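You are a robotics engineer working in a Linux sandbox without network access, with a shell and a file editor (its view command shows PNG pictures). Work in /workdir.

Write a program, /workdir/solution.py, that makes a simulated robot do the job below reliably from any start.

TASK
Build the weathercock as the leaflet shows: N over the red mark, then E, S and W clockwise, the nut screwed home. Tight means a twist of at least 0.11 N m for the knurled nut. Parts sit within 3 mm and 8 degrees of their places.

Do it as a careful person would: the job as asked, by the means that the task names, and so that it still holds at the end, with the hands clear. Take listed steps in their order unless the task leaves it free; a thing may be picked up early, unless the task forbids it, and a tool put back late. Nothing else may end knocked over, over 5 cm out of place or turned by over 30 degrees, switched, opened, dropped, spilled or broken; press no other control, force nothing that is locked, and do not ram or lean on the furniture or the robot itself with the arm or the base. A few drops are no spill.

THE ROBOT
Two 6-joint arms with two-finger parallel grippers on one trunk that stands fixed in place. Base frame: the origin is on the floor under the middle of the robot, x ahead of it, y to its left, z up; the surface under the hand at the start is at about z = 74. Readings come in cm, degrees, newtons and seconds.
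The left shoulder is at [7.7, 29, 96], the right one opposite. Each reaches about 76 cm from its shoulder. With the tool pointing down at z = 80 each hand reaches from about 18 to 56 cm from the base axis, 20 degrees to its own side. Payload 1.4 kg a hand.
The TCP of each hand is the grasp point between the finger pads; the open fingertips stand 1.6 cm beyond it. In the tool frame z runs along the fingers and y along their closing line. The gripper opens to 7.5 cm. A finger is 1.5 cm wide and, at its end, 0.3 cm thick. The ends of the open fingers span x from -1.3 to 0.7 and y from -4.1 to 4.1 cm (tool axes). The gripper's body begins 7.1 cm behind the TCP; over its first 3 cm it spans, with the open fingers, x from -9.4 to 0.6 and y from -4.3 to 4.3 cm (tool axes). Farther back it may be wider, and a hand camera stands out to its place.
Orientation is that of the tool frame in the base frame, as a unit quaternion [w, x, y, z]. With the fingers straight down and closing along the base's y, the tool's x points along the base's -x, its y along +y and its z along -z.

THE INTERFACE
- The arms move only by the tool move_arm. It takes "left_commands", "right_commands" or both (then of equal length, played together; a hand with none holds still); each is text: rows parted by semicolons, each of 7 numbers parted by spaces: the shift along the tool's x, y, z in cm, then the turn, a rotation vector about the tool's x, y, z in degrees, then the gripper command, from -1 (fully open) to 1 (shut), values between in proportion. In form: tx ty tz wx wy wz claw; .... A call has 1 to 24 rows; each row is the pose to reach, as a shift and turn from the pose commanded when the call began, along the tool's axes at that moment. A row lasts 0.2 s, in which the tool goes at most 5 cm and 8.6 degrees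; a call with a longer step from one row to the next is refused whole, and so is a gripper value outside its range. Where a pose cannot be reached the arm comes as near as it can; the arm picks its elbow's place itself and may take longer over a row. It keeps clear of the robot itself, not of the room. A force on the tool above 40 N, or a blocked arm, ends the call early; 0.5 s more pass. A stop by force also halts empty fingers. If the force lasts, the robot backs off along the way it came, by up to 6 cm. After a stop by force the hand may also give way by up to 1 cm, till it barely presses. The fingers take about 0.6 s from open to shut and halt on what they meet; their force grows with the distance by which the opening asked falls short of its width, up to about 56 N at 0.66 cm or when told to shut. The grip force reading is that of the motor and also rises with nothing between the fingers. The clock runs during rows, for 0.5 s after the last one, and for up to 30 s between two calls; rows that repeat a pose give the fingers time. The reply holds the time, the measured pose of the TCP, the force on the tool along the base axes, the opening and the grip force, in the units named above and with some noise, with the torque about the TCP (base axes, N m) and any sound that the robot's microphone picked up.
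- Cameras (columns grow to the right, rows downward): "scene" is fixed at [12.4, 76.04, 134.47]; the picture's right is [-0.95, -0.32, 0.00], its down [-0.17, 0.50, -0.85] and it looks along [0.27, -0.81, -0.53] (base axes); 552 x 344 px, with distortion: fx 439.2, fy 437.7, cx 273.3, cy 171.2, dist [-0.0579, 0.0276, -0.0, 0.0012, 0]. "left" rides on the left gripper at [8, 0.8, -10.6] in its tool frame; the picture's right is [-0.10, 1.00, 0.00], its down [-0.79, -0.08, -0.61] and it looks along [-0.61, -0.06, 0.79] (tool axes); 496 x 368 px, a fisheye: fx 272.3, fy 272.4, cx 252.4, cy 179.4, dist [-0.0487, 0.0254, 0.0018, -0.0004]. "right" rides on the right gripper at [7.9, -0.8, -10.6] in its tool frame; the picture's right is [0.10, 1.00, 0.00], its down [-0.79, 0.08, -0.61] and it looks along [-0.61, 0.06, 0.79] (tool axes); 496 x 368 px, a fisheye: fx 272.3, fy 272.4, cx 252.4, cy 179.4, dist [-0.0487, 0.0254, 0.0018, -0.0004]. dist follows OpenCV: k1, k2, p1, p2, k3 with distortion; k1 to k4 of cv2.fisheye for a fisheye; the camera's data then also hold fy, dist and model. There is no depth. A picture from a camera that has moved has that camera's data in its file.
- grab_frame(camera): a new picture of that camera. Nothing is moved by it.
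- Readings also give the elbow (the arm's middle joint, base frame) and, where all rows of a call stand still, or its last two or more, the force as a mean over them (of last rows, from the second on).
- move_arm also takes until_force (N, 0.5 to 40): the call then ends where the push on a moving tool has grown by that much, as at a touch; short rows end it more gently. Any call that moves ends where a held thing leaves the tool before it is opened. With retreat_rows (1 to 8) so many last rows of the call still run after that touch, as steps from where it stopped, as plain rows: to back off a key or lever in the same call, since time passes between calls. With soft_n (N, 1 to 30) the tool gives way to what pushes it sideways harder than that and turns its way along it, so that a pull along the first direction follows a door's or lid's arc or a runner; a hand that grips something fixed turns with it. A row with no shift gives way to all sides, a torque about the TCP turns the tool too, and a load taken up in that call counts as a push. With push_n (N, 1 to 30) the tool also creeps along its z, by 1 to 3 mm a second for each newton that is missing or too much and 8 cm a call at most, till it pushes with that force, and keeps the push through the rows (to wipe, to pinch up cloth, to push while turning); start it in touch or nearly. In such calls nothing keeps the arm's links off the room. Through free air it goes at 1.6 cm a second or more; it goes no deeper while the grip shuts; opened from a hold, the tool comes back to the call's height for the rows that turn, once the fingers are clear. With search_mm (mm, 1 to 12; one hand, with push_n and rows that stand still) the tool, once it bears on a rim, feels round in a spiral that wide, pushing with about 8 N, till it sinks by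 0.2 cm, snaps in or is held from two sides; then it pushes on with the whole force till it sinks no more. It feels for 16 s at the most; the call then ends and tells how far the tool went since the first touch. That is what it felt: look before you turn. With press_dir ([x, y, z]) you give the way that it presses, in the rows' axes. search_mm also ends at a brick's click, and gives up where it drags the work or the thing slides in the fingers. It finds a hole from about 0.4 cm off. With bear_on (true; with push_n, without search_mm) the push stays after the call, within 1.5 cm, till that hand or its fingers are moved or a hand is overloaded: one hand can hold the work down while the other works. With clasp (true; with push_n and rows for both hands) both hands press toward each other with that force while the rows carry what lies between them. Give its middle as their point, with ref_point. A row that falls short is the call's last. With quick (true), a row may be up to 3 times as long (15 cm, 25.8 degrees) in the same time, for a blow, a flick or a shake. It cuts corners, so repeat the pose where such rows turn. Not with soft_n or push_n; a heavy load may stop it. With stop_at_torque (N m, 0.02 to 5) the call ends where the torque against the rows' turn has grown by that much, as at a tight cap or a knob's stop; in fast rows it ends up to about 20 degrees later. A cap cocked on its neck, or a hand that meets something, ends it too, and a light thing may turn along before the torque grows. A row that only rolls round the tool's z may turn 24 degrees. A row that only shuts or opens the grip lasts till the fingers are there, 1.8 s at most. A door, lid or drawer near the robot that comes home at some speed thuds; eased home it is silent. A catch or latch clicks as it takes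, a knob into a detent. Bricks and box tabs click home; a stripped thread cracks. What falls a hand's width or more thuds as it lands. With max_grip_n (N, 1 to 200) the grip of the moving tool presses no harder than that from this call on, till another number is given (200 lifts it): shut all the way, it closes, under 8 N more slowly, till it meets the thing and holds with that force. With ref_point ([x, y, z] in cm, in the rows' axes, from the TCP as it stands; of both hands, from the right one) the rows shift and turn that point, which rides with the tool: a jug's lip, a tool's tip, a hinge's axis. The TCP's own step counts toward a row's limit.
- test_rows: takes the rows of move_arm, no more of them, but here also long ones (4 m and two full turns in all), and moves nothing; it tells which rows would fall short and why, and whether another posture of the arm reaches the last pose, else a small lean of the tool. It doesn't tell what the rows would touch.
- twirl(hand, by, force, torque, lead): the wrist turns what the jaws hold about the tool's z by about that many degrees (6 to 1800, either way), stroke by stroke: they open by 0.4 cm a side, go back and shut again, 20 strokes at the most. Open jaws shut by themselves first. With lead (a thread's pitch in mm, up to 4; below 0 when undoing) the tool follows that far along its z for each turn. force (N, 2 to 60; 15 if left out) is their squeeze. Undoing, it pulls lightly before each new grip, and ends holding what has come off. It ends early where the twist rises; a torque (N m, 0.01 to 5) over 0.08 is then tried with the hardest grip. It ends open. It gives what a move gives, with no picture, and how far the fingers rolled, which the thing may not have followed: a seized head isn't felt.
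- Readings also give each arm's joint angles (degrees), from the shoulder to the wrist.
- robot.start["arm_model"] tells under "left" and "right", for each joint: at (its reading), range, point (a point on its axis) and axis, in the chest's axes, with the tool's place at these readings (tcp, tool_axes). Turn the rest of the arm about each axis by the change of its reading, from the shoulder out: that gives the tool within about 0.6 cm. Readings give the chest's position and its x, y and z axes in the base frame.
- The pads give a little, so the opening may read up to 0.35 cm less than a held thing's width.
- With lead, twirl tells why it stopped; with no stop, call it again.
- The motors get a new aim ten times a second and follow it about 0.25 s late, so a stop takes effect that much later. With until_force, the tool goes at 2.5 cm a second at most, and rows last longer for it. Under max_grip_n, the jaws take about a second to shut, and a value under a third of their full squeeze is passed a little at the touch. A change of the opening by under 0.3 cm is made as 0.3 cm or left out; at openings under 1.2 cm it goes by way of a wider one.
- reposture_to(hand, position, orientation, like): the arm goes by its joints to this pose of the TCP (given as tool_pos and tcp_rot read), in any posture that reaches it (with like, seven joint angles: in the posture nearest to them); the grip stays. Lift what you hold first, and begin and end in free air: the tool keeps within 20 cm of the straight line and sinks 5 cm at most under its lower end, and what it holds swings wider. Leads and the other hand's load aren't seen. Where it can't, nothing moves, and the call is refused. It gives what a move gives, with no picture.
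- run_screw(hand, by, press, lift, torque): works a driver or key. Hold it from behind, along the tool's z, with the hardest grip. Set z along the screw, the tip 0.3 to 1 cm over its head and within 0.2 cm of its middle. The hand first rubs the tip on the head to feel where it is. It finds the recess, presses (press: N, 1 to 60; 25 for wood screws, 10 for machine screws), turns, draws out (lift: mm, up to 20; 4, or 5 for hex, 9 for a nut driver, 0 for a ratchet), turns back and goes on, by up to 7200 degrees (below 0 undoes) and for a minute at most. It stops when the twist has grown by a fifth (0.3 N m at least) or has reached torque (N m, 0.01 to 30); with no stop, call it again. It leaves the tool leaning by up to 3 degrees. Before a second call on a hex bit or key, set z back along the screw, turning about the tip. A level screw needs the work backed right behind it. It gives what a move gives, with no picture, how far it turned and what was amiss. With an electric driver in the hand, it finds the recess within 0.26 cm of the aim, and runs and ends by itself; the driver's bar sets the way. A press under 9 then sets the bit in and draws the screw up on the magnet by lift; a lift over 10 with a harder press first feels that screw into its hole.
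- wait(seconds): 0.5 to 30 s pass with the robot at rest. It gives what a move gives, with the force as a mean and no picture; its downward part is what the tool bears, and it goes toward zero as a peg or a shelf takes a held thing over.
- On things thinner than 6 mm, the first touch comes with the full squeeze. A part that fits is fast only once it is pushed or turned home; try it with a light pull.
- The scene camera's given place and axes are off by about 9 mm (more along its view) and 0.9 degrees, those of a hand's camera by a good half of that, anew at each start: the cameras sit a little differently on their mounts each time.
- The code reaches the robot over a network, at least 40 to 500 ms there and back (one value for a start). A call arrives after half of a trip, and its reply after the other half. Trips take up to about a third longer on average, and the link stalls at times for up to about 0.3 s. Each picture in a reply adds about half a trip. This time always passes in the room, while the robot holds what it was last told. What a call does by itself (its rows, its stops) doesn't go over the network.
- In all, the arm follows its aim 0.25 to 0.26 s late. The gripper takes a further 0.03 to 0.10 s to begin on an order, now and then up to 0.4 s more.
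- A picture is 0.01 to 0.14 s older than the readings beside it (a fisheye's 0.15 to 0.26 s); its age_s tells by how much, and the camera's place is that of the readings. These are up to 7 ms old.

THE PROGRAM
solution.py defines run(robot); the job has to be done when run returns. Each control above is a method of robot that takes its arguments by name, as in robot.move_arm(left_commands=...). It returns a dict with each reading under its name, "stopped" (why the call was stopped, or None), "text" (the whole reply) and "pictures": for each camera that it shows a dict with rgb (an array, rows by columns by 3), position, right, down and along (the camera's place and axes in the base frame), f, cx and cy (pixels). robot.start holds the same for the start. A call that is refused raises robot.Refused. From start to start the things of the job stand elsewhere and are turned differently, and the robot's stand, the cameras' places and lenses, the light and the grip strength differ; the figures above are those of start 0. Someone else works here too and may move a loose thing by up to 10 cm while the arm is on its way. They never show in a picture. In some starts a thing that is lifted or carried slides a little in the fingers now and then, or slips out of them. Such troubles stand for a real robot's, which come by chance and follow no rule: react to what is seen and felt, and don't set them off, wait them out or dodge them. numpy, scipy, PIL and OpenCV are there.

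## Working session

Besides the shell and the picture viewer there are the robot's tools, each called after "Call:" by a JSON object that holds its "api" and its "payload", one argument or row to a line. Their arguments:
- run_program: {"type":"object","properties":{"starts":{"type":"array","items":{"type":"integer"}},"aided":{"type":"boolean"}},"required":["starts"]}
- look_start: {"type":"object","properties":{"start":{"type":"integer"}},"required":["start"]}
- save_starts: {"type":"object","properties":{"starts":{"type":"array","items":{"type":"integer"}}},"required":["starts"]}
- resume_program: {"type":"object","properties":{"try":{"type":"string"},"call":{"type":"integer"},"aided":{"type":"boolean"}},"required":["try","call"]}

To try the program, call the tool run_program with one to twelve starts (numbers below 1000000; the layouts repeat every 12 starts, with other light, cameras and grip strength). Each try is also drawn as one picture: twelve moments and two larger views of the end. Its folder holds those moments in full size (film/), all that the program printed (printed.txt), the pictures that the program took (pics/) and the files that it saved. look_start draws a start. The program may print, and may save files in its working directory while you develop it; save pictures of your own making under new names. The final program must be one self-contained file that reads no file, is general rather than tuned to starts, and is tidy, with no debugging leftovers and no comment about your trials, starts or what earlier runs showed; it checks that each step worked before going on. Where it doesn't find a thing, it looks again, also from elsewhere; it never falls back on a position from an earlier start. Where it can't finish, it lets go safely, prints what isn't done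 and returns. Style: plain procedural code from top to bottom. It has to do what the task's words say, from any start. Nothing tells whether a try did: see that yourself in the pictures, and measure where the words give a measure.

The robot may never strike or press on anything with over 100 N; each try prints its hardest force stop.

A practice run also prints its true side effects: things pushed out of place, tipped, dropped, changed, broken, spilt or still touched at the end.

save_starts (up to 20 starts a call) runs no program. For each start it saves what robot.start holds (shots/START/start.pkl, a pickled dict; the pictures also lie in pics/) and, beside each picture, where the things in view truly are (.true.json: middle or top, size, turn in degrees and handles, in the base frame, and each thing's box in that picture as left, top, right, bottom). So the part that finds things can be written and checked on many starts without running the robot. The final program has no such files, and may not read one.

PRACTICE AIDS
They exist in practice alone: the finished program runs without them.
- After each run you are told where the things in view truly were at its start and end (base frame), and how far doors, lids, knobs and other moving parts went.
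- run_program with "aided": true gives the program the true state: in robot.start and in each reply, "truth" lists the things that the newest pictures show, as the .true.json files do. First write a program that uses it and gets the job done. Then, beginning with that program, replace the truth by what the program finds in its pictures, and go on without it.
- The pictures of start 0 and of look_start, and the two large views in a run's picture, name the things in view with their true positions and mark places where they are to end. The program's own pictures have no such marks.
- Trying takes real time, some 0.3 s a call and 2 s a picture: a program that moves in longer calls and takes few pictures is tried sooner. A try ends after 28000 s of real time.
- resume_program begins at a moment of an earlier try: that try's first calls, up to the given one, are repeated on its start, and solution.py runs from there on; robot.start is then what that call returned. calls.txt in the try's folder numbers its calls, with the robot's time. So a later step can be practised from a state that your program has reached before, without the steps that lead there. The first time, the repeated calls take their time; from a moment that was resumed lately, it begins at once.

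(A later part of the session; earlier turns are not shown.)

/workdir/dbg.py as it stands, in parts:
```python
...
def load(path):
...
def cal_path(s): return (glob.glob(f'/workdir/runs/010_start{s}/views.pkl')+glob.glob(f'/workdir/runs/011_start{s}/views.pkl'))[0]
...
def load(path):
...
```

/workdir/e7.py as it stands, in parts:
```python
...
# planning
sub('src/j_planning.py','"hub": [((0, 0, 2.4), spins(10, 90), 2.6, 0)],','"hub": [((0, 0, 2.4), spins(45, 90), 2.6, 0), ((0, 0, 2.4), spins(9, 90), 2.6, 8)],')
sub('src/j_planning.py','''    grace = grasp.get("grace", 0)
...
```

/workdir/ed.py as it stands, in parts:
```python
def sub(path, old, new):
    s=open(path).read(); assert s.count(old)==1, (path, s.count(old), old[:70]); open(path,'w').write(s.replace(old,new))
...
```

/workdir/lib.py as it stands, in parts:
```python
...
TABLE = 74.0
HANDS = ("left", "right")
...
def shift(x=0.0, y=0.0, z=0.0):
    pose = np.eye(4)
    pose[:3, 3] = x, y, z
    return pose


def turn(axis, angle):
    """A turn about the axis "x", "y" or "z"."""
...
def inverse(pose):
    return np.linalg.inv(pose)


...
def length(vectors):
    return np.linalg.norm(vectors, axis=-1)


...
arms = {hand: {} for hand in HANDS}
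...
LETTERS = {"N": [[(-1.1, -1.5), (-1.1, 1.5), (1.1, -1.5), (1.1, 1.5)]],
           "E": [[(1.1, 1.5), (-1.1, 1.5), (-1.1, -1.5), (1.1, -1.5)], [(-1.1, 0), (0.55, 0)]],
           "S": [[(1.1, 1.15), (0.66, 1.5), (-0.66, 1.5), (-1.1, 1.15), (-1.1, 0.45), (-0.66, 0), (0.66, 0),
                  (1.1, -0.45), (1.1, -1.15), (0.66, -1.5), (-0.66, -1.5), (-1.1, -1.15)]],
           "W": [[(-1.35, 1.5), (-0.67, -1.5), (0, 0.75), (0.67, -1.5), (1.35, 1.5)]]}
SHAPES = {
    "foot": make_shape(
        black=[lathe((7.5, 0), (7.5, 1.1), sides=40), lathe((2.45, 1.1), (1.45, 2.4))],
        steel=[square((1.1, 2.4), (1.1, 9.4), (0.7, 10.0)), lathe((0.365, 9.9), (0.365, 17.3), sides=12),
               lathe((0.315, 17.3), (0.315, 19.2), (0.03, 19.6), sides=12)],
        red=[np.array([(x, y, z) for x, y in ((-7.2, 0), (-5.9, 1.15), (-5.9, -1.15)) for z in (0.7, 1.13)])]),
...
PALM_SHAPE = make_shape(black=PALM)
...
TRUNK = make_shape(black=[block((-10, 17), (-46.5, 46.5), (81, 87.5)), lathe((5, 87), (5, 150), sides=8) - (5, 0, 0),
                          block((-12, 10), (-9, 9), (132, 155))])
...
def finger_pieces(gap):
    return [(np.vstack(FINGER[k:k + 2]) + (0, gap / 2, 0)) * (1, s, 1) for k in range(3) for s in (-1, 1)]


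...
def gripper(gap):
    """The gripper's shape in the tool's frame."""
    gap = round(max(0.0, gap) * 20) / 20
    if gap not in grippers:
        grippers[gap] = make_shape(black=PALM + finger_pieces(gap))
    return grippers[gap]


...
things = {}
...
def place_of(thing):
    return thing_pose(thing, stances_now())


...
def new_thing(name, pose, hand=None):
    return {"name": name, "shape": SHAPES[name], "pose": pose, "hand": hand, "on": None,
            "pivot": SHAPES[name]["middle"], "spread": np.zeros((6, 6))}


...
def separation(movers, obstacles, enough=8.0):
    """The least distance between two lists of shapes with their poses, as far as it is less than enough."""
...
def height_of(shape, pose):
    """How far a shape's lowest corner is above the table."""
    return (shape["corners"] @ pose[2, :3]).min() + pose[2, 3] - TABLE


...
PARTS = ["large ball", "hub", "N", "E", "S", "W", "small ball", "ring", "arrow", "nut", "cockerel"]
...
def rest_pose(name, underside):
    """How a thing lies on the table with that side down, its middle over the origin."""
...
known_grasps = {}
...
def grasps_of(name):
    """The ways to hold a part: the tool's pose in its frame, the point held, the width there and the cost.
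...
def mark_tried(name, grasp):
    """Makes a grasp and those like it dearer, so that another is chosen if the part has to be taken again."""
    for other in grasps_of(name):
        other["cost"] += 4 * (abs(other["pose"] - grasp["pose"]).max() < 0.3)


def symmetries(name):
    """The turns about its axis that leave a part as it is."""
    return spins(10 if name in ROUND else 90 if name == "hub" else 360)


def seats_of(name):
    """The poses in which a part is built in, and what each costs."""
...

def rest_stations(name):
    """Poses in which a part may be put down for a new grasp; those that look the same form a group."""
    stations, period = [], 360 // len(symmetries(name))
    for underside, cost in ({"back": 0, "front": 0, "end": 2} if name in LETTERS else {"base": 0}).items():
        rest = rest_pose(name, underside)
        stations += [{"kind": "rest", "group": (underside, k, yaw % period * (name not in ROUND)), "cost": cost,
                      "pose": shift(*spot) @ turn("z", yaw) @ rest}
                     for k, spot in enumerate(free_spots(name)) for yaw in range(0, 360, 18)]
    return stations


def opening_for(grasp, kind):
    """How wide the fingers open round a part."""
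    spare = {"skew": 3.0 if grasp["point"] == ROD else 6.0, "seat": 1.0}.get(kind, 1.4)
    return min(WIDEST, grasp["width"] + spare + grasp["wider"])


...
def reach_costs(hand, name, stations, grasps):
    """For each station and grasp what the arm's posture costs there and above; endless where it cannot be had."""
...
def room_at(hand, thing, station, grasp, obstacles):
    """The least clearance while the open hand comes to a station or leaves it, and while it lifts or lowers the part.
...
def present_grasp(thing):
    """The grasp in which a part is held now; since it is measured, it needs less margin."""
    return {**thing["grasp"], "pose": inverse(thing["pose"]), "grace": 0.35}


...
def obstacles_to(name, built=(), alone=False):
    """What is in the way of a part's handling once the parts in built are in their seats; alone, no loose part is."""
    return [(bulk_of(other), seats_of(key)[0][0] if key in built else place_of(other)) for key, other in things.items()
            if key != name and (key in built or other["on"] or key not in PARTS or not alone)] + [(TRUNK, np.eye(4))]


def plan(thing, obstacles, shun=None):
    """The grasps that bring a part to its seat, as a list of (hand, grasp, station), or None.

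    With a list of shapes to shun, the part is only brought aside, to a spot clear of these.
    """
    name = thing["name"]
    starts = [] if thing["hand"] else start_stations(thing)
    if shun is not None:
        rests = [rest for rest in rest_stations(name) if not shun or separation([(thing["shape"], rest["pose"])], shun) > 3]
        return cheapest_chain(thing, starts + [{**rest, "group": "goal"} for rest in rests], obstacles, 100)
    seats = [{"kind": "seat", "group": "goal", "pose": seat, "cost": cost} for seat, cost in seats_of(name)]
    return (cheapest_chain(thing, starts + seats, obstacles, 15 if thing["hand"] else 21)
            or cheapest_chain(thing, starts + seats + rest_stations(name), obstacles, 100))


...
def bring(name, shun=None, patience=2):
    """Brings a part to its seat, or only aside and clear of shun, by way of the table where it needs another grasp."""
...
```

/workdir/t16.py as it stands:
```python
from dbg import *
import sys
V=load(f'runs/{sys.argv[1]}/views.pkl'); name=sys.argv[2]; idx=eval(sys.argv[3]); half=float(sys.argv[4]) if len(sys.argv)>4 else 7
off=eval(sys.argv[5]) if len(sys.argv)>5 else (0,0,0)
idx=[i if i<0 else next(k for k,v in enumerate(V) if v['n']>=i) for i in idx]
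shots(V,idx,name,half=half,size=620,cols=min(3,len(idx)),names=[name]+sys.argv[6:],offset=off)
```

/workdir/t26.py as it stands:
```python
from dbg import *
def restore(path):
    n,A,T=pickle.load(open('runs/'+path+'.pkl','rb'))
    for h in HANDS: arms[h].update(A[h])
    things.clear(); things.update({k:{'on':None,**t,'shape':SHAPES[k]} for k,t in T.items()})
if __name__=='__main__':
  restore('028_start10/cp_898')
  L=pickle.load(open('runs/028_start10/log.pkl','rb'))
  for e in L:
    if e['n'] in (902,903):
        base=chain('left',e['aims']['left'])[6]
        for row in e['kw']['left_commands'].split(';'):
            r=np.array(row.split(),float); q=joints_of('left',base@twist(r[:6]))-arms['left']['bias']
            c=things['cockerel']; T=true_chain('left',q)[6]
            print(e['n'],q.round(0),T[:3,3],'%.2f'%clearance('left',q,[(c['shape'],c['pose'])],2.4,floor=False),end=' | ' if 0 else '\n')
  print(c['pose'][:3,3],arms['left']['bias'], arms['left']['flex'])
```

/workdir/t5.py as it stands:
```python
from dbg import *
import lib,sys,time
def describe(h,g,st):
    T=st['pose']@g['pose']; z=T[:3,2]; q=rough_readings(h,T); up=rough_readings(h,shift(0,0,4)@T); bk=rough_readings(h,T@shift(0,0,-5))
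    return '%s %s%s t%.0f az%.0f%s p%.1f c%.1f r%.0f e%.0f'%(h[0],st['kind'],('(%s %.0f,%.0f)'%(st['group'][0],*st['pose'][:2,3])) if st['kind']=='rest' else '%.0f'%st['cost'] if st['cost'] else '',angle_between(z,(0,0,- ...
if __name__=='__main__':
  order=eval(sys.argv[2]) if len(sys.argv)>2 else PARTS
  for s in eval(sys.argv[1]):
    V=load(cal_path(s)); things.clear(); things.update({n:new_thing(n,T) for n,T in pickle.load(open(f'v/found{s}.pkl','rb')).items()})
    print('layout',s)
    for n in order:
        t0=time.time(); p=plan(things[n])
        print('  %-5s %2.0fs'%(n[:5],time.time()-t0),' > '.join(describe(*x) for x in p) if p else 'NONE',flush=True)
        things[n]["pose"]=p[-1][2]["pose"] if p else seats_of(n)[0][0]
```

```bash
cd /workdir && cp -r src src_ctx9 && python3 - <<'EOF'
from ed import *
p='src/j_planning.py'
sub(p,'''def rest_stations(name):
    """Poses in which a part may be put down for a new grasp; those that look the same form a group."""
    stations, period = [], 360 // len(symmetries(name))
    for underside, cost in ({"back": 0, "front": 0, "end": 2} if name in LETTERS else {"base": 0}).items():
''','''def rest_stations(thing):
    """Poses in which a part may be put down for a new grasp; those that look the same form a group.

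    A part that has tipped over may be laid on its side again, to be turned before it is set upright.
    """
    name, lay = thing["name"], thing["taken"] @ thing["pose"] if thing["hand"] else thing["pose"]
    undersides = {"back": 0, "front": 0, "end": 2} if name in LETTERS else {"base": 0}
    if name in ("arrow", "cockerel") and lay[2, 2] < 0.9:
        undersides.update(back=4, front=4)
    stations, period = [], 360 // len(symmetries(name))
    for underside, cost in undersides.items():
''')
sub(p,'''for rest in rest_stations(name) if not shun''','''for rest in rest_stations(thing) if not shun''')
sub(p,'''starts + seats + rest_stations(name), obstacles, 100))''','''starts + seats + rest_stations(thing), obstacles, 100))''')
EOF
./build.sh d_full.py
cat > t56.py <<'EOF'
# random fallen parts: can they be brought home?
from dbg import *
import lib,sys,time
from t5 import describe
lib.describe=describe; lib.checkpoint=lambda *a:None
log=[]
def say(*a): log.append(' '.join(str(x) for x in a if x))
lib.say=say
def pick_up(thing,hand,grasp,station):
    thing.update(hand=hand,grasp=grasp,pose=inverse(grasp['pose']),regrasp=False,taken=station['pose']@grasp['pose']); mark_tried(thing['name'],grasp); count[0]+=1
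def put_down(thing,hand,grasp,station): thing.update(hand=None,pose=station['pose'])
def insert(thing,hand,grasp,station):
    base='hub' if thing['name'] in LETTERS else 'foot'
    thing.update(hand=None,on=base,pose=inverse(place_of(things[base]))@station['pose']); count[1]=station['cost']
lib.pick_up,lib.put_down,lib.insert=pick_up,put_down,insert
count=[0,0]
def stage(s,name):
    things.clear(); known_grasps.clear(); things.update({n:new_thing(n,T) for n,T in pickle.load(open(f'v/found{s}.pkl','rb')).items()})
    for n in PARTS[:PARTS.index(name)]:
        base='hub' if n in LETTERS else 'foot'
        things[n].update(on=base,pose=inverse(place_of(things[base]))@seats_of(n)[0][0]) if 0 else None
        seat=seats_of(n)[0][0]; things[n].update(pose=inverse(place_of(things[base]))@seat,on=base)
if __name__=='__main__':
  name,unders,N,seed=sys.argv[1],sys.argv[2].split(','),int(sys.argv[3]),int(sys.argv[4])
  rng=np.random.default_rng(seed); bad=0
  only=eval(sys.argv[5]) if len(sys.argv)>5 else None
  for k in range(N):
    s=k%12
    if k<12 or 1: V=load_arms=pickle.load(open(cal_path(s),'rb'))[1]; [arms[h].update(V[h]) for h in HANDS]
    stage(s,name)
    while True:
        u=rng.choice(unders); xy=(rng.uniform(24,62),rng.uniform(-36,36)); yaw=rng.uniform(0,360)
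        pose=shift(*xy)@turn('z',yaw)@rest_pose(name,u)
        if separation([(SHAPES[name],pose)],[(t['shape'],place_of(t)) for n,t in things.items() if n!=name])>0.05: break
    if only and k not in only: continue
    things[name]=new_thing(name,pose); log.clear(); count[:]=0,0; t0=time.time()
    d=length(np.array(xy)-things['foot']['pose'][:2,3])
    try: lib.bring(name); res='ok picks %d seatcost %d'%tuple(count)
    except Failed as e: res='FAILED '+str(e); bad+=1
    print(k,'L%d'%s,u,'(%.0f,%.0f) y%.0f d%.0f'%(*xy,yaw,d),res,'%.0fs'%(time.time()-t0),flush=True)
    if only: print('\n'.join(log))
  print('bad',bad)
EOF
ls v/found*.pkl; (timeout 560 python3 t56.py cockerel back,front 24 1 > a.txt 2>&1 &) ; timeout 560 python3 t56.py arrow back,front,base 24 1 > b.txt 2>&1; sleep 5; cat a.txt b.txt
```

```text
v/found0.pkl
v/found1.pkl
v/found10.pkl
v/found11.pkl
v/found2.pkl
v/found3.pkl
v/found4.pkl
v/found5.pkl
v/found6.pkl
v/found7.pkl
v/found8.pkl
v/found9.pkl
0 L0 back (60,-26) y342 d22 ok picks 1 seatcost 30 16s
1 L1 front (36,-6) y298 d19 ok picks 1 seatcost 0 9s
2 L2 back (45,-34) y271 d35 ok picks 2 seatcost 30 51s
3 L3 back (44,-12) y284 d17 ok picks 1 seatcost 30 16s
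4 L4 back (41,-26) y145 d27 ok picks 1 seatcost 30 9s
5 L5 back (32,-17) y270 d41 ok picks 1 seatcost 30 9s
6 L6 front (61,1) y42 d13 FAILED the hands cannot handle the cockerel where it lies 11s
7 L7 back (48,20) y221 d21 ok picks 2 seatcost 30 37s
8 L8 front (26,2) y165 d28 ok picks 1 seatcost 0 7s
9 L9 front (26,10) y307 d27 ok picks 1 seatcost 0 7s
10 L10 back (34,24) y183 d30 ok picks 1 seatcost 30 10s
11 L11 front (54,-22) y29 d34 ok picks 1 seatcost 0 7s
12 L0 front (34,-35) y232 d36 ok picks 1 seatcost 0 7s
0 L0 front (36,-6) y298 d17 ok picks 1 seatcost 0 5s
1 L1 back (45,-34) y271 d36 ok picks 2 seatcost 0 12s
2 L2 front (44,-12) y284 d15 ok picks 2 seatcost 0 36s
3 L3 back (41,-26) y145 d31 ok picks 1 seatcost 30 13s
4 L4 back (32,-17) y270 d27 ok picks 1 seatcost 30 10s
5 L5 back (42,35) y346 d25 ok picks 2 seatcost 0 12s
6 L6 base (61,1) y42 d13 ok picks 2 seatcost 0 10s
7 L7 base (26,2) y165 d29 ok picks 1 seatcost 0 4s
8 L8 base (26,10) y307 d29 ok picks 1 seatcost 0 3s
9 L9 back (34,24) y183 d23 ok picks 2 seatcost 0 10s
10 L10 front (43,18) y53 d19 ok picks 1 seatcost 0 4s
11 L11 base (54,-22) y29 d34 ok picks 2 seatcost 0 8s
12 L0 base (34,-35) y232 d36 ok picks 1 seatcost 0 4s
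13 L1 back (56,-16) y77 d17 ok picks 1 seatcost 30 10s
14 L2 base (48,22) y347 d22 ok picks 1 seatcost 0 5s
15 L3 back (46,-34) y242 d37 ok picks 2 seatcost 0 11s
16 L4 base (33,19) y76 d30 ok picks 1 seatcost 0 3s
17 L5 base (26,23) y59 d32 ok picks 2 seatcost 0 7s
18 L6 base (38,-13) y249 d28 ok picks 1 seatcost 0 4s
19 L7 base (39,-36) y94 d39 ok picks 2 seatcost 0 7s
20 L8 back (40,-28) y228 d31 ok picks 2 seatcost 0 9s
21 L9 front (33,-18) y26 d35 ok picks 1 seatcost 0 4s
22 L10 base (53,14) y46 d13 ok picks 2 seatcost 0 11s
23 L11 back (38,-6) y239 d22 ok picks 2 seatcost 0 14s
bad 0
```

```bash
cd /workdir && sleep 120; cat a.txt; ps aux | grep t56 | head
```

```text
0 L0 back (60,-26) y342 d22 ok picks 1 seatcost 30 16s
1 L1 front (36,-6) y298 d19 ok picks 1 seatcost 0 9s
2 L2 back (45,-34) y271 d35 ok picks 2 seatcost 30 51s
3 L3 back (44,-12) y284 d17 ok picks 1 seatcost 30 16s
4 L4 back (41,-26) y145 d27 ok picks 1 seatcost 30 9s
5 L5 back (32,-17) y270 d41 ok picks 1 seatcost 30 9s
6 L6 front (61,1) y42 d13 FAILED the hands cannot handle the cockerel where it lies 11s
7 L7 back (48,20) y221 d21 ok picks 2 seatcost 30 37s
8 L8 front (26,2) y165 d28 ok picks 1 seatcost 0 7s
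9 L9 front (26,10) y307 d27 ok picks 1 seatcost 0 7s
10 L10 back (34,24) y183 d30 ok picks 1 seatcost 30 10s
11 L11 front (54,-22) y29 d34 ok picks 1 seatcost 0 7s
12 L0 front (34,-35) y232 d36 ok picks 1 seatcost 0 7s
13 L1 back (56,-16) y77 d17 ok picks 2 seatcost 30 29s
14 L2 front (48,22) y347 d22 ok picks 1 seatcost 0 7s
15 L3 back (46,-34) y242 d37 ok picks 2 seatcost 30 28s
16 L4 front (33,19) y76 d30 ok picks 2 seatcost 0 10s
17 L5 front (26,23) y59 d32 ok picks 2 seatcost 0 12s
18 L6 front (38,-13) y249 d28 ok picks 1 seatcost 0 6s
19 L7 front (39,-36) y94 d39 ok picks 2 seatcost 0 10s
20 L8 back (40,-28) y228 d31 ok picks 2 seatcost 30 24s
21 L9 back (45,-22) y359 d35 ok picks 1 seatcost 30 9s
22 L10 back (33,-18) y26 d28 ok picks 1 seatcost 30 9s
23 L11 back (38,-6) y239 d22 ok picks 1 seatcost 30 11s
bad 1
agent    29872  0.0  0.0   4320  2628 ?        S    18:20   0:00 grep t56
```

```bash
cd /workdir && grep -n -B12 -A3 "no way to bring the ring" runs/032_start41/printed.txt runs/032_start42/printed.txt | cut -c1-260; cat > t57.py <<'EOF'
from t26 import *
from t5 import describe
import sys
restore(sys.argv[1]); name=sys.argv[2]
th=things[name]; obs=obstacles_to(name); hand=th['hand']
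g=present_grasp(th); print(g['pose'],th['grasp']['pose'],g['point'])
st=rest_stations(th)
c=reach_costs(hand,name,st,grasps_of(name)+[g])[:,-1]
print(len(st),(c<np.inf).sum())
up=st[0]['pose'][2]@g['pose']; corners=np.vstack([PALM_SHAPE["corners"], *finger_pieces(2.5)[:2]]); print(up,(corners@up[:3]).min()+up[3]-TABLE)
for k in np.flatnonzero(c<np.inf)[:12]: print(describe(hand,g,st[k]),c[k],room_at(hand,th,st[k],g,obs),room_at(hand,th,st[k],g,[(TRUNK,np.eye(4))]),height_of(gripper(opening_for(g,'rest')),st[k]['pose']@g['pose']))
EOF
python3 t57.py 032_start41/cp_406 ring;  python3 t57.py 032_start42/cp_141 ring
```

```text
runs/032_start41/printed.txt-145-  [386] lower [-0.06 -0.05 -0.21] 2.4 [-1.4, 0.1, 2.5]
runs/032_start41/printed.txt-146-  [388] in hand 0.48 [ 0.01 -0.02 -0.08] [ 0.  -1.5  0.1] s0.79/185 [-0.06  0.01 -0.04] [-0.  0. -0.] s0.65/934 [0.   0.01 0.01] [-0.  0. -2.] s0.65/578 like 0.91 T[65.8, 15.7, 83.1] y-2 t1
runs/032_start41/printed.txt-147-  [388] down [ 0.04 -0.04 -0.08]
runs/032_start41/printed.txt-148-  [393] seated [ 0.05 -0.07 -0.05] [-0.1  2.  -1. ] s0.87/305 like 0.89 T[65.8, 15.6, 83.0] y-3 t2
runs/032_start41/printed.txt-149-CHECKPOINT S 395 cpu 248 rss 153/288
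runs/032_start41/printed.txt-150-  [395] ring aside r start t24 az39 p0.5 c3.0 r30 > r rest(g 38,-16) t24 az72 p0.5 c3.0 r51
runs/032_start41/printed.txt-151-  [400] seen 5.0 [-0.04  0.04 -0.01] [-0.1  0.2 -0.1] s0.91/94 like 0.95 T[49.5, 0.5, 74.4] y151 t0
runs/032_start41/printed.txt-152-  [402] seen 2.0 [ 0.01  0.04 -0.01] [-0.2  0.2  0.2] s0.92/200 like 0.90 T[49.5, 0.5, 74.4] y151 t0
runs/032_start41/printed.txt-153-  [404] off [ 0.08 -0.04  0.01 -0.12  0.23 -0.17] gap 2.12 2.4 [-0.16  0.02  0.07]
runs/032_start41/printed.txt-154-  [406] in hand 2.12 [-0.24  0.01  0.05] [ 0.5 33.2 -0.2] s0.58/39 like 0.58 T[49.5, 0.6, 78.4] y152 t0 [0.43 0.38 0.33 0.3  0.51 0.31 0.58]
runs/032_start41/printed.txt-155-CHECKPOINT ring 406 cpu 267 rss 153/288
runs/032_start41/printed.txt-156-  [406] ring aside
runs/032_start41/printed.txt:157:Trouble: no way to bring the ring to its place.
runs/032_start41/printed.txt-158-CHECKPOINT trouble 406 cpu 267 rss 153/288
runs/032_start41/printed.txt-159-  [413] lower [-0.02  0.01 -0.16] 0.4 [-0.2, 0.7, 1.4]
runs/032_start41/printed.txt-160-  [490] known foot 2.31
--
runs/032_start42/printed.txt-26-  [118] lower [ 0.    0.05 -0.06] 0.6 [0.6, 1.0, 1.9]
runs/032_start42/printed.txt-27-  [120] in hand 5.02 [-0.06 -0.01 -0.01] [ 0.1 -1.2  0.2] s0.83/193 [-0.01 -0.06 -0.1 ] [ 0.   0.  -0.1] s0.83/255 like 0.75 T[54.0, 10.9, 78.7] y49 t0
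runs/032_start42/printed.txt-28-  [120] down [-0.09 -0.02  0.01]
runs/032_start42/printed.txt-29-  [125] seated [ 0.04 -0.06  0.05] [ 0.1 -0.8 -0.3] s0.75/184 like 0.81 T[54.0, 10.9, 78.7] y49 t0
runs/032_start42/printed.txt-30-CHECKPOINT large ball 127 cpu 91 rss 147/289
runs/032_start42/printed.txt-31-  [127] ring aside l start t52 az-49 p0.5 c3.0 r26 > l rest(g 38,-11) t52 az-54 p0.5 c3.0 r48
runs/032_start42/printed.txt-32-  [132] seen 5.0 [-0.09  0.07  0.  ] [-0.1 -0.1  0.1] s0.91/80 like 0.95 T[66.0, 9.4, 74.4] y74 t0
runs/032_start42/printed.txt-33-  [134] seen 2.0 [ 0.01 -0.   -0.  ] [-0.1  0.1  0.6] s0.87/167 like 0.87 T[66.0, 9.4, 74.4] y74 t0
runs/032_start42/printed.txt-34-  [139] off [ 0.03  0.04 -0.   -0.09  0.38 -0.1 ] gap 2.11 2.4 [-0.05 -0.    0.06]
runs/032_start42/printed.txt-35-  [141] in hand 2.11 [ 0.02 -0.01  0.03] [-0.2 12.5  0.3] s0.65/86 like 0.65 T[66.0, 9.3, 78.2] y66 t1 [0.46 0.44 0.64 0.29 0.65 0.31 0.33]
runs/032_start42/printed.txt-36-CHECKPOINT ring 141 cpu 126 rss 147/289
runs/032_start42/printed.txt-37-  [141] ring aside
runs/032_start42/printed.txt:38:Trouble: no way to bring the ring to its place.
runs/032_start42/printed.txt-39-CHECKPOINT trouble 141 cpu 127 rss 147/289
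runs/032_start42/printed.txt-40-  [148] lower [-0.1  -0.04  0.06] 0.2 [0.3, -0.1, 1.6]
runs/032_start42/printed.txt-41-  [230] known foot 2.39
[[-0.54 -0.01  0.84 -0.95]
 [ 0.01  1.    0.01 -0.03]
 [-0.84  0.01 -0.54  1.47]
 [ 0.    0.    0.    1.  ]] [[-0.91  0.    0.41 -0.22]
 [ 0.    1.    0.    0.  ]
 [-0.41  0.   -0.91  1.89]
 [ 0.    0.    0.    1.  ]] (0, 0, 0.53)
140 0
[-0.84  0.01 -0.54 75.49] -0.9850225698954631
[[-0.43  0.    0.9  -0.99]
 [-0.01  1.   -0.    0.02]
 [-0.9  -0.01 -0.43  1.46]
 [ 0.    0.    0.    1.  ]] [[-0.62  0.    0.79 -0.83]
 [ 0.    1.    0.    0.  ]
 [-0.79  0.   -0.62  1.62]
 [ 0.    0.    0.    1.  ]] (0, 0, 0.53)
140 0
[-0.9  -0.01 -0.43 75.48] -2.879639224072065
```

```bash
cd /workdir && for d in runs/03[12]_start*; do awk -v d=$d '/\] ring /{r=1} /\] (arrow|nut|hub|N|E|S|W|small|large|cockerel)/{r=0} r&&/in hand/{print substr(d,6), $0}' $d/printed.txt | cut -c1-230; done; python3 t16.py 032_start41 ring "[406]" 4; cp v/a.png v/b.png;  python3 t16.py 032_start42 ring "[141]" 4; python3 -c "
import cv2,numpy as np
cv2.imwrite('v/a.png',np.hstack([cv2.imread('v/b.png'),cv2.imread('v/a.png')]))"
```

```text
031_start25   [480] in hand 2.11 [-0.04 -0.02 -0.01] [ 1.  -0.3 -1.4] s0.75/71 like 0.28 T[44.7, -37.9, 78.4] y8 t1
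031_start25   [489] in hand 2.11 [-0.04  0.    0.05] [ 0.  -0.3  0. ] s0.74/94 [-0.05 -0.15  0.03] [ 0.  0. -0.] s0.80/859 [-0.01  0.01 -0.02] [-0.   0.  -0.1] s0.78/607 like 0.37 T[54.2, 1.3, 96.3] y7 t0
031_start25   [500] in hand 2.11 [-0.01 -0.01 -0.01] [ 0.2 -0.8 -0.2] s0.67/78 [-0.    0.05 -0.05] [-0.  -0.   0.1] s0.74/1553 [0.   0.02 0.01] [ 0.  -0.  -0.1] s0.72/1277 like 0.23 T[53.9, 0.9, 87.6] y7 t1
031_start26   [471] in hand 2.11 [-0.01  0.   -0.05] [ 0.6  0.1 -0.5] s0.69/92 like 0.32 T[50.5, -19.3, 78.3] y94 t0
031_start26   [477] in hand 2.11 [ 0.03 -0.   -0.05] [ 0.4  0.7 -0.3] s0.62/110 [ 0.09 -0.12  0.07] [-0.   0.  -0.1] s0.80/865 [ 0.   -0.   -0.01] [ 0. -0. -0.] s0.80/642 like -0.22 T[53.9, 1.3, 96.3] y145 t1
031_start26   [487] in hand 2.11 [ 0.02 -0.   -0.02] [0.  0.6 0.1] s0.57/92 [-0.01  0.03 -0.08] [ 0.  -0.  -0.1] s0.77/1408 [ 0.    0.   -0.01] [-0. -0.  0.] s0.77/1208 like -0.08 T[54.0, 1.0, 87.6] y146 t1
031_start27   [594] in hand 2.26 [-0.02 -0.02 -0.03] [ 0.1 -0.2 -0.3] s0.70/92 like 0.28 T[43.1, -40.7, 78.3] y-53 t0
031_start27   [602] in hand 2.26 [ 0.03 -0.   -0.04] [ 0.1  0.3 -0.2] s0.74/122 [-0.09  0.06 -0.06] [-0.   0.   0.1] s0.78/1107 [-0.   -0.01 -0.02] [-0. -0.  0.] s0.77/739 like 0.26 T[54.0, 1.0, 95.8] y25 t1
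031_start27   [614] in hand 2.26 [-0.   -0.01 -0.01] [-0.4 -0.7  0.3] s0.64/104 [0.05 0.04 0.01] [0.  0.  0.3] s0.75/1586 [0.01 0.   0.01] [-0.   0.  -0.2] s0.74/1264 like 0.10 T[53.9, 0.8, 87.6] y26 t1
031_start28   [487] in hand 2.11 [-0.01 -0.03  0.04] [0.1 1.1 0. ] s0.73/58 like 0.29 T[49.1, -28.8, 78.4] y61 t0
031_start28   [493] in hand 2.11 [-0.16  0.01  0.23] [ 0.1 -0.9  0.1] s0.76/90 [-0.05 -0.15  0.02] [-0.  -0.  -0.1] s0.78/971 [ 0.01 -0.02 -0.01] [ 0.   0.  -0.1] s0.77/693 like -0.12 T[54.4, -3.9, 96.2] y54 t2
031_start28   [506] in hand 2.11 [-0.03 -0.01  0.05] [-0.1 -0.5  0.1] s0.66/81 [ 0.07  0.13 -0.03] [-0.   0.   0.1] s0.74/1566 [ 0.01  0.01 -0.  ] [ 0.   0.  -0.1] s0.73/1275 like 0.03 T[54.0, -4.1, 87.6] y54 t2
031_start29   [802] in hand 2.11 [-0.03 -0.04  0.01] [-0.  -0.2 -0.1] s0.58/72 like 0.24 T[49.4, 0.5, 78.3] y151 t0
031_start29   [808] in hand 2.11 [-0.07  0.    0.13] [-0.1  0.6  0.2] s0.76/88 [-0.   -0.01  0.01] [-0.  0. -0.] s0.78/822 [-0.    0.   -0.02] [-0. -0. -0.] s0.77/529 like 0.39 T[59.3, 16.0, 95.9] y145 t0
031_start29   [821] in hand 2.11 [ 0.01 -0.02 -0.04] [ 0.2 -1.  -0.4] s0.63/82 [-0.04 -0.05 -0.02] [-0.  0.  0.] s0.76/1316 [-0.   -0.03  0.01] [0.  0.  0.2] s0.75/1005 like 0.24 T[59.0, 15.9, 87.6] y145 t1
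031_start31   [494] in hand 2.24 [-0.   -0.   -0.03] [ 0.1 -0.3 -0.2] s0.70/92 like 0.35 T[46.3, -25.7, 78.4] y45 t0
031_start31   [500] in hand 2.24 [ 0.04  0.01 -0.05] [ 0.2  1.  -0.5] s0.62/114 [ 0.06 -0.02  0.03] [-0.  -0.  -0.2] s0.78/1032 [-0.01  0.01 -0.  ] [0.  0.  0.1] s0.78/737 like -0.37 T[53.8, 0.9, 96.2] y112 t1
031_start31   [513] in hand 2.24 [ 0.   -0.02 -0.04] [-0.1 -1.3  0.1] s0.65/91 [-0.09  0.   -0.08] [ 0.  0. -0.] s0.74/1545 [0.02 0.   0.01] [0.  0.  0.2] s0.73/1289 like -0.01 T[54.1, 0.9, 87.6] y111 t1
031_start32   [489] in hand 2.26 [-0.01 -0.01  0.02] [-0.2 -0.6  0.2] s0.86/74 like 0.61 T[46.1, -17.3, 78.4] y143 t0
031_start32   [495] in hand 2.26 [-0.07  0.01  0.13] [-0.1  1.4  0.1] s0.66/88 [-0.05 -0.18  0.03] [-0. -0. -0.] s0.79/1001 [ 0.01 -0.01 -0.01] [-0.  -0.  -0.1] s0.77/711 like 0.13 T[54.2, 1.2, 95.4] y123 t1
031_start32   [511] in hand 2.26 [-0.04  0.02 -0.  ] [ 0.5  1.3 -0.5] s0.66/73 [ 0.02  0.12 -0.09] [ 0.  0. -0.] s0.73/1538 [-0.01  0.02  0.01] [-0.  -0.   0.2] s0.73/1247 like 0.27 T[54.0, 1.0, 87.8] y121 t2
031_start34   [442] in hand 2.21 [-0.01 -0.03  0.02] [-0.2  0.3  0.2] s0.95/92 like 0.55 T[35.4, -6.6, 78.2] y166 t0
031_start34   [449] in hand 2.21 [-0.   -0.    0.02] [ 0.1  0.  -0.1] s0.62/117 [ 0.03 -0.1   0.01] [-0.   0.  -0.1] s0.77/933 [ 0.   -0.02 -0.02] [-0. -0. -0.] s0.76/666 like 0.04 T[54.0, 1.2, 96.3] y104 t1
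031_start34   [463] in hand 2.21 [0.05 0.01 0.07] [ 0.4  5.1 -0.2] s0.67/43 [-0.01  0.05 -0.04] [-0.   0.   0.5] s0.74/1457 [0.02 0.03 0.02] [ 0.  -0.  -0.4] s0.73/1205 like -0.09 T[54.1, 1.0, 87.6] y103 t1 [0.49 0.43 0.67 0.34 0.
031_start35   [530] in hand 2.12 [-0.    0.02 -0.03] [ 0.3 -0.  -0.4] s0.72/82 like 0.58 T[67.7, -19.3, 78.4] y-137 t0
031_start35   [538] in hand 2.12 [-0.  0.  0.] [ 0.2 -0.  -0.4] s0.69/113 [-0.04  0.07  0.02] [ 0. -0.  0.] s0.81/883 [-0.02  0.02  0.  ] [-0.  -0.   0.1] s0.81/627 like 0.13 T[54.0, 10.9, 96.1] y-118 t0
031_start35   [553] in hand 2.12 [0.21 0.   0.15] [ 0.3 30.  -0.7] s0.64/45 [-0.1   0.02 -0.11] [ 0.  -0.   0.2] s0.78/1435 [-0.01  0.01 -0.01] [ 0.   0.  -0.2] s0.78/1170 like 0.67 T[54.0, 11.0, 87.6] y-118 t1 [0.53 0.49 0.58 0.3
031_start36   [463] in hand 2.12 [-0.05 -0.02  0.02] [0.2 0.4 0. ] s0.59/80 like 0.45 T[55.8, -23.0, 78.4] y-125 t0
031_start36   [469] in hand 2.12 [-0.15  0.02  0.24] [-0.2  0.1  0.3] s0.80/94 [-0.01 -0.16  0.02] [-0.   0.  -0.2] s0.80/963 [-0.    0.01 -0.01] [0. 0. 0.] s0.79/683 like 0.07 T[54.3, -3.7, 95.8] y-77 t0
031_start36   [482] in hand 2.12 [-0.04  0.03  0.03] [ 0.  -0.9  0. ] s0.65/81 [ 0.06  0.12 -0.09] [-0.  0.  0.] s0.78/1557 [-0.    0.01  0.  ] [0.  0.  0.2] s0.78/1265 like -0.14 T[54.0, -4.0, 87.6] y-77 t0
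032_start37   [562] in hand 2.15 [ 0.   -0.04  0.03] [ 0.1 -0.  -0.1] s0.69/76 like 0.50 T[44.5, -38.1, 78.4] y-2 t0
032_start37   [569] in hand 2.15 [-0.1  -0.    0.15] [0.1 0.5 0.1] s0.79/89 [ 0.08 -0.15 -0.01] [ 0.  -0.  -0.1] s0.83/893 [-0.01 -0.   -0.  ] [-0.   0.   0.1] s0.82/650 like 0.28 T[54.3, 1.1, 96.3] y98 t0
032_start37   [581] in hand 2.11 [ 0.02 -0.01 -0.03] [ 0.  -0.5  0.1] s0.72/66 [-0.02  0.08 -0.05] [ 0.  -0.  -0.1] s0.80/1516 [ 0.01 -0.    0.01] [ 0.  -0.   0.1] s0.79/1284 like 0.21 T[54.0, 0.9, 87.6] y98 t0
032_start38   [458] in hand 2.24 [-0.02 -0.01 -0.03] [ 0.2 -0.  -0.2] s0.77/91 like 0.85 T[50.5, -19.4, 78.3] y98 t0
032_start38   [464] in hand 2.24 [-0.    0.   -0.02] [-0.  -0.2  0.1] s0.77/109 [ 0.03 -0.15  0.03] [0.  0.  0.1] s0.78/1004 [-0.    0.01 -0.01] [ 0.  -0.  -0.2] s0.77/712 like 0.06 T[53.8, 1.2, 96.3] y157 t0
032_start38   [482] in hand 2.24 [-0.01 -0.01  0.01] [ 0.1 -0.4 -0.2] s0.74/82 [-0.03  0.11 -0.06] [ 0. -0.  0.] s0.75/1537 [0.01 0.01 0.  ] [0.  0.  0.1] s0.74/1278 like 0.30 T[54.0, 1.0, 87.6] y157 t1
032_start39   [435] in hand 2.24 [-0.01 -0.04 -0.03] [-0.  -0.4 -0. ] s0.74/95 like 0.68 T[43.0, -40.8, 78.4] y-53 t0
032_start39   [443] in hand 2.24 [ 0.02 -0.01 -0.02] [ 0.4  0.2 -0.5] s0.78/126 [-0.01 -0.04  0.03] [ 0.  -0.   0.1] s0.77/1057 [-0.01 -0.   -0.01] [-0.   0.  -0.1] s0.76/741 like 0.68 T[54.0, 1.1, 96.0] y47 t1
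032_start39   [459] in hand 2.24 [ 0.02 -0.01 -0.02] [-0.1 -0.7  0.2] s0.64/104 [-0.   -0.03 -0.01] [-0.   0.   0.1] s0.76/1658 [-0.    0.01  0.02] [ 0.   0.  -0.2] s0.75/1350 like 0.17 T[54.0, 0.9, 87.7] y47 t1
032_start40   [665] in hand 2.1 [-0.12 -0.04 -0.02] [0.1 0.9 0.1] s0.67/98 like 0.63 T[49.5, -28.7, 78.4] y48 t0
032_start40   [671] in hand 2.1 [-0.25  0.    0.4 ] [ 0.5 -0.4 -0.4] s0.74/107 [-0.   -0.17  0.01] [-0.  -0.  -0.2] s0.78/991 [ 0.01 -0.01 -0.02] [0.  0.  0.1] s0.77/707 like 0.20 T[54.4, -3.8, 96.0] y98 t2
032_start40   [682] in hand 2.1 [-0.01  0.    0.02] [ 0.1 -0.5  0. ] s0.60/85 [ 0.01  0.08 -0.01] [ 0.   0.  -0.1] s0.73/1531 [0.02 0.01 0.01] [0.  0.  0.2] s0.73/1246 like 0.12 T[54.1, -4.0, 87.6] y98 t1
032_start41   [406] in hand 2.12 [-0.24  0.01  0.05] [ 0.5 33.2 -0.2] s0.58/39 like 0.58 T[49.5, 0.6, 78.4] y152 t0 [0.43 0.38 0.33 0.3  0.51 0.31 0.58]
032_start41   [620] in hand 2.11 [-0.01 -0.   -0.02] [ 0. -0. -0.] s0.60/96 like 0.19 T[49.5, 0.5, 78.4] y152 t0
032_start41   [626] in hand 2.11 [-0.02 -0.01  0.07] [-0.6  0.9  0.4] s0.68/111 [0.05 0.11 0.08] [-0.   0.  -0.1] s0.81/934 [ 0.    0.02 -0.01] [-0.   0.   0.1] s0.80/621 like 0.04 T[59.1, 15.9, 96.1] y146 t1
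032_start41   [641] in hand 2.11 [ 0.01 -0.   -0.05] [ 0.3 -1.4 -0.3] s0.60/97 [-0.04 -0.04 -0.05] [-0.  -0.  -0.1] s0.79/1335 [ 0.01 -0.02  0.01] [-0.  -0.   0.1] s0.77/1045 like -0.00 T[59.0, 15.9, 87.6] y146 t1
032_start42   [141] in hand 2.11 [ 0.02 -0.01  0.03] [-0.2 12.5  0.3] s0.65/86 like 0.65 T[66.0, 9.3, 78.2] y66 t1 [0.46 0.44 0.64 0.29 0.65 0.31 0.33]
032_start42   [240] in hand 2.18 [ 0.03 -0.06 -0.01] [ 0.2  0.8 -0.2] s0.64/76 like 0.05 T[66.0, 9.2, 78.7] y67 t0
032_start42   [244] in hand 2.13 [ 0.11 -0.    0.02] [-0.1  6.4 -0. ] s0.73/74 like -0.05 T[39.6, 3.2, 78.0] y40 t1 [0.47 0.28 0.39 0.28 0.73 0.25 0.55]
032_start42   [571] in hand 2.24 [ 0.08 -0.05 -0.08] [-0.3 -0.2 -0.1] s0.81/102 like 0.56 T[39.9, 3.1, 78.4] y40 t0
032_start42   [576] in hand 2.24 [ 0.05 -0.01 -0.09] [0.6 0.5 0.3] s0.47/129 [0.06 0.06 0.01] [-0.  -0.   0.8] s0.78/1179 [-0.    0.01  0.  ] [-0.  -0.  -0.5] s0.75/810 like 0.26 T[53.9, 10.8, 95.9] y29 t2 [0.47 0.26 0.41 0.27 0.3
032_start42   [591] in hand 2.22 [-0.02  0.01  0.06] [-0.8 -0.3 -0.5] s0.65/81 [-0.   -0.    0.07] [-0.  -0.   0.1] s0.72/1245 [0.02 0.01 0.  ] [ 0.  0. -0.] s0.69/865 like 0.37 T[54.0, 11.0, 87.6] y29 t1
032_start43   [485] in hand 2.19 [ 0.04  0.01 -0.03] [-0.1 -0.7  0.1] s0.59/89 like 0.37 T[46.3, -25.7, 78.4] y46 t0
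032_start43   [491] in hand 2.19 [ 0.05  0.01 -0.02] [ 1.2  1.3 -1.8] s0.65/121 [ 0.01 -0.09 -0.  ] [ 0. -0. -0.] s0.72/889 [-0.   -0.01 -0.02] [ 0.  -0.   0.1] s0.70/637 like -0.00 T[53.7, 1.1, 96.0] y141 t2
032_start43   [508] in hand 2.19 [ 0.23 -0.    0.12] [ 0.3 26.7 -0.9] s0.67/53 [ 0.    0.01 -0.01] [ 0.   0.  -0.4] s0.68/1420 [0.03 0.01 0.01] [0.  0.  0.4] s0.67/1150 like 0.28 T[54.0, 1.0, 87.6] y142 t3 [0.53 0.43 0.64 0.3  0.6
032_start45   [529] in hand 2.3 [-0.02 -0.04  0.2 ] [-0.   6.8 -0.1] s0.67/63 like 0.67 T[55.3, -9.6, 78.5] y-79 t0 [0.52 0.27 0.67 0.61 0.65 0.18 0.64]
032_start45   [535] in hand 2.3 [-0.09  0.01  0.09] [-0.2  6.6  0.4] s0.57/92 [ 0.15 -0.17  0.06] [ 0.  -0.  -0.4] s0.78/827 [-0.   -0.01 -0.04] [-0.   0.   0.3] s0.78/579 like 0.47 T[54.0, 11.3, 96.1] y-60 t7 [0.52 0.43 0.56 0.5 
032_start45   [551] in hand 2.3 [ 0.07 -0.01 -0.12] [ 0.5 -1.8 -1.4] s0.70/69 [-0.1  -0.04 -0.01] [ 0.  -0.  -0.1] s0.77/1196 [ 0.01  0.02 -0.02] [-0.  -0.   0.2] s0.75/866 like 0.62 T[54.0, 11.0, 91.0] y-62 t12
032_start45   [558] in hand 2.3 [ 0.01  0.01 -0.07] [-0.2 -2.5 -0. ] s0.71/56 [-0.01 -0.02 -0.01] [0. 0. 0.] s0.77/1484 [0.02 0.01 0.  ] [-0.  -0.  -0.2] s0.76/1177 like 0.33 T[54.0, 11.0, 87.8] y-61 t9
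032_start47   [419] in hand 2.3 [0.02 0.01 0.07] [-0.1 10.   0.3] s0.55/63 like 0.55 T[67.6, -19.3, 78.4] y-133 t0 [0.53 0.46 0.55 0.44 0.49 0.2  0.48]
032_start47   [426] in hand 2.3 [ 0.03  0.   -0.13] [-0.2 -1.8  0.5] s0.64/72 [0.04 0.14 0.13] [0. 0. 0.] s0.73/877 [ 0.    0.01 -0.02] [-0.  -0.   0.1] s0.72/610 like 0.25 T[54.0, 10.9, 96.3] y-85 t10
032_start47   [440] in hand 2.3 [-0.   -0.01 -0.02] [-0.4 -0.7  0.6] s0.71/45 [ 0.01  0.14 -0.08] [-0.  -0.   0.1] s0.70/1662 [0.01 0.01 0.02] [0.  0.  0.2] s0.69/1339 like 0.27 T[54.1, 11.1, 87.7] y-85 t7
032_start53   [532] in hand 2.24 [-0.08 -0.03  0.01] [-0.2 11.8  0.2] s0.62/59 like 0.62 T[49.6, 0.5, 78.6] y151 t0 [0.55 0.35 0.62 0.23 0.62 0.22 0.61]
032_start53   [538] in hand 2.24 [-0.02 -0.    0.15] [ 0.3  0.9 -0.6] s0.68/89 [-0.02 -0.14 -0.04] [ 0.   0.  -0.1] s0.82/715 [-0.01  0.01  0.  ] [ 0.  -0.   0.1] s0.81/450 like 0.44 T[59.3, 16.0, 95.8] y157 t11
032_start53   [552] in hand 2.15 [-0.13  0.01  0.03] [-1.6  2.4  3.4] s0.90/51 [-0.07 -0.07 -0.04] [ 0.  0. -0.] s0.79/1370 [ 0.   -0.   -0.01] [-0.  0. -0.] s0.79/1046 like 0.91 T[59.0, 16.0, 87.7] y145 t5
```

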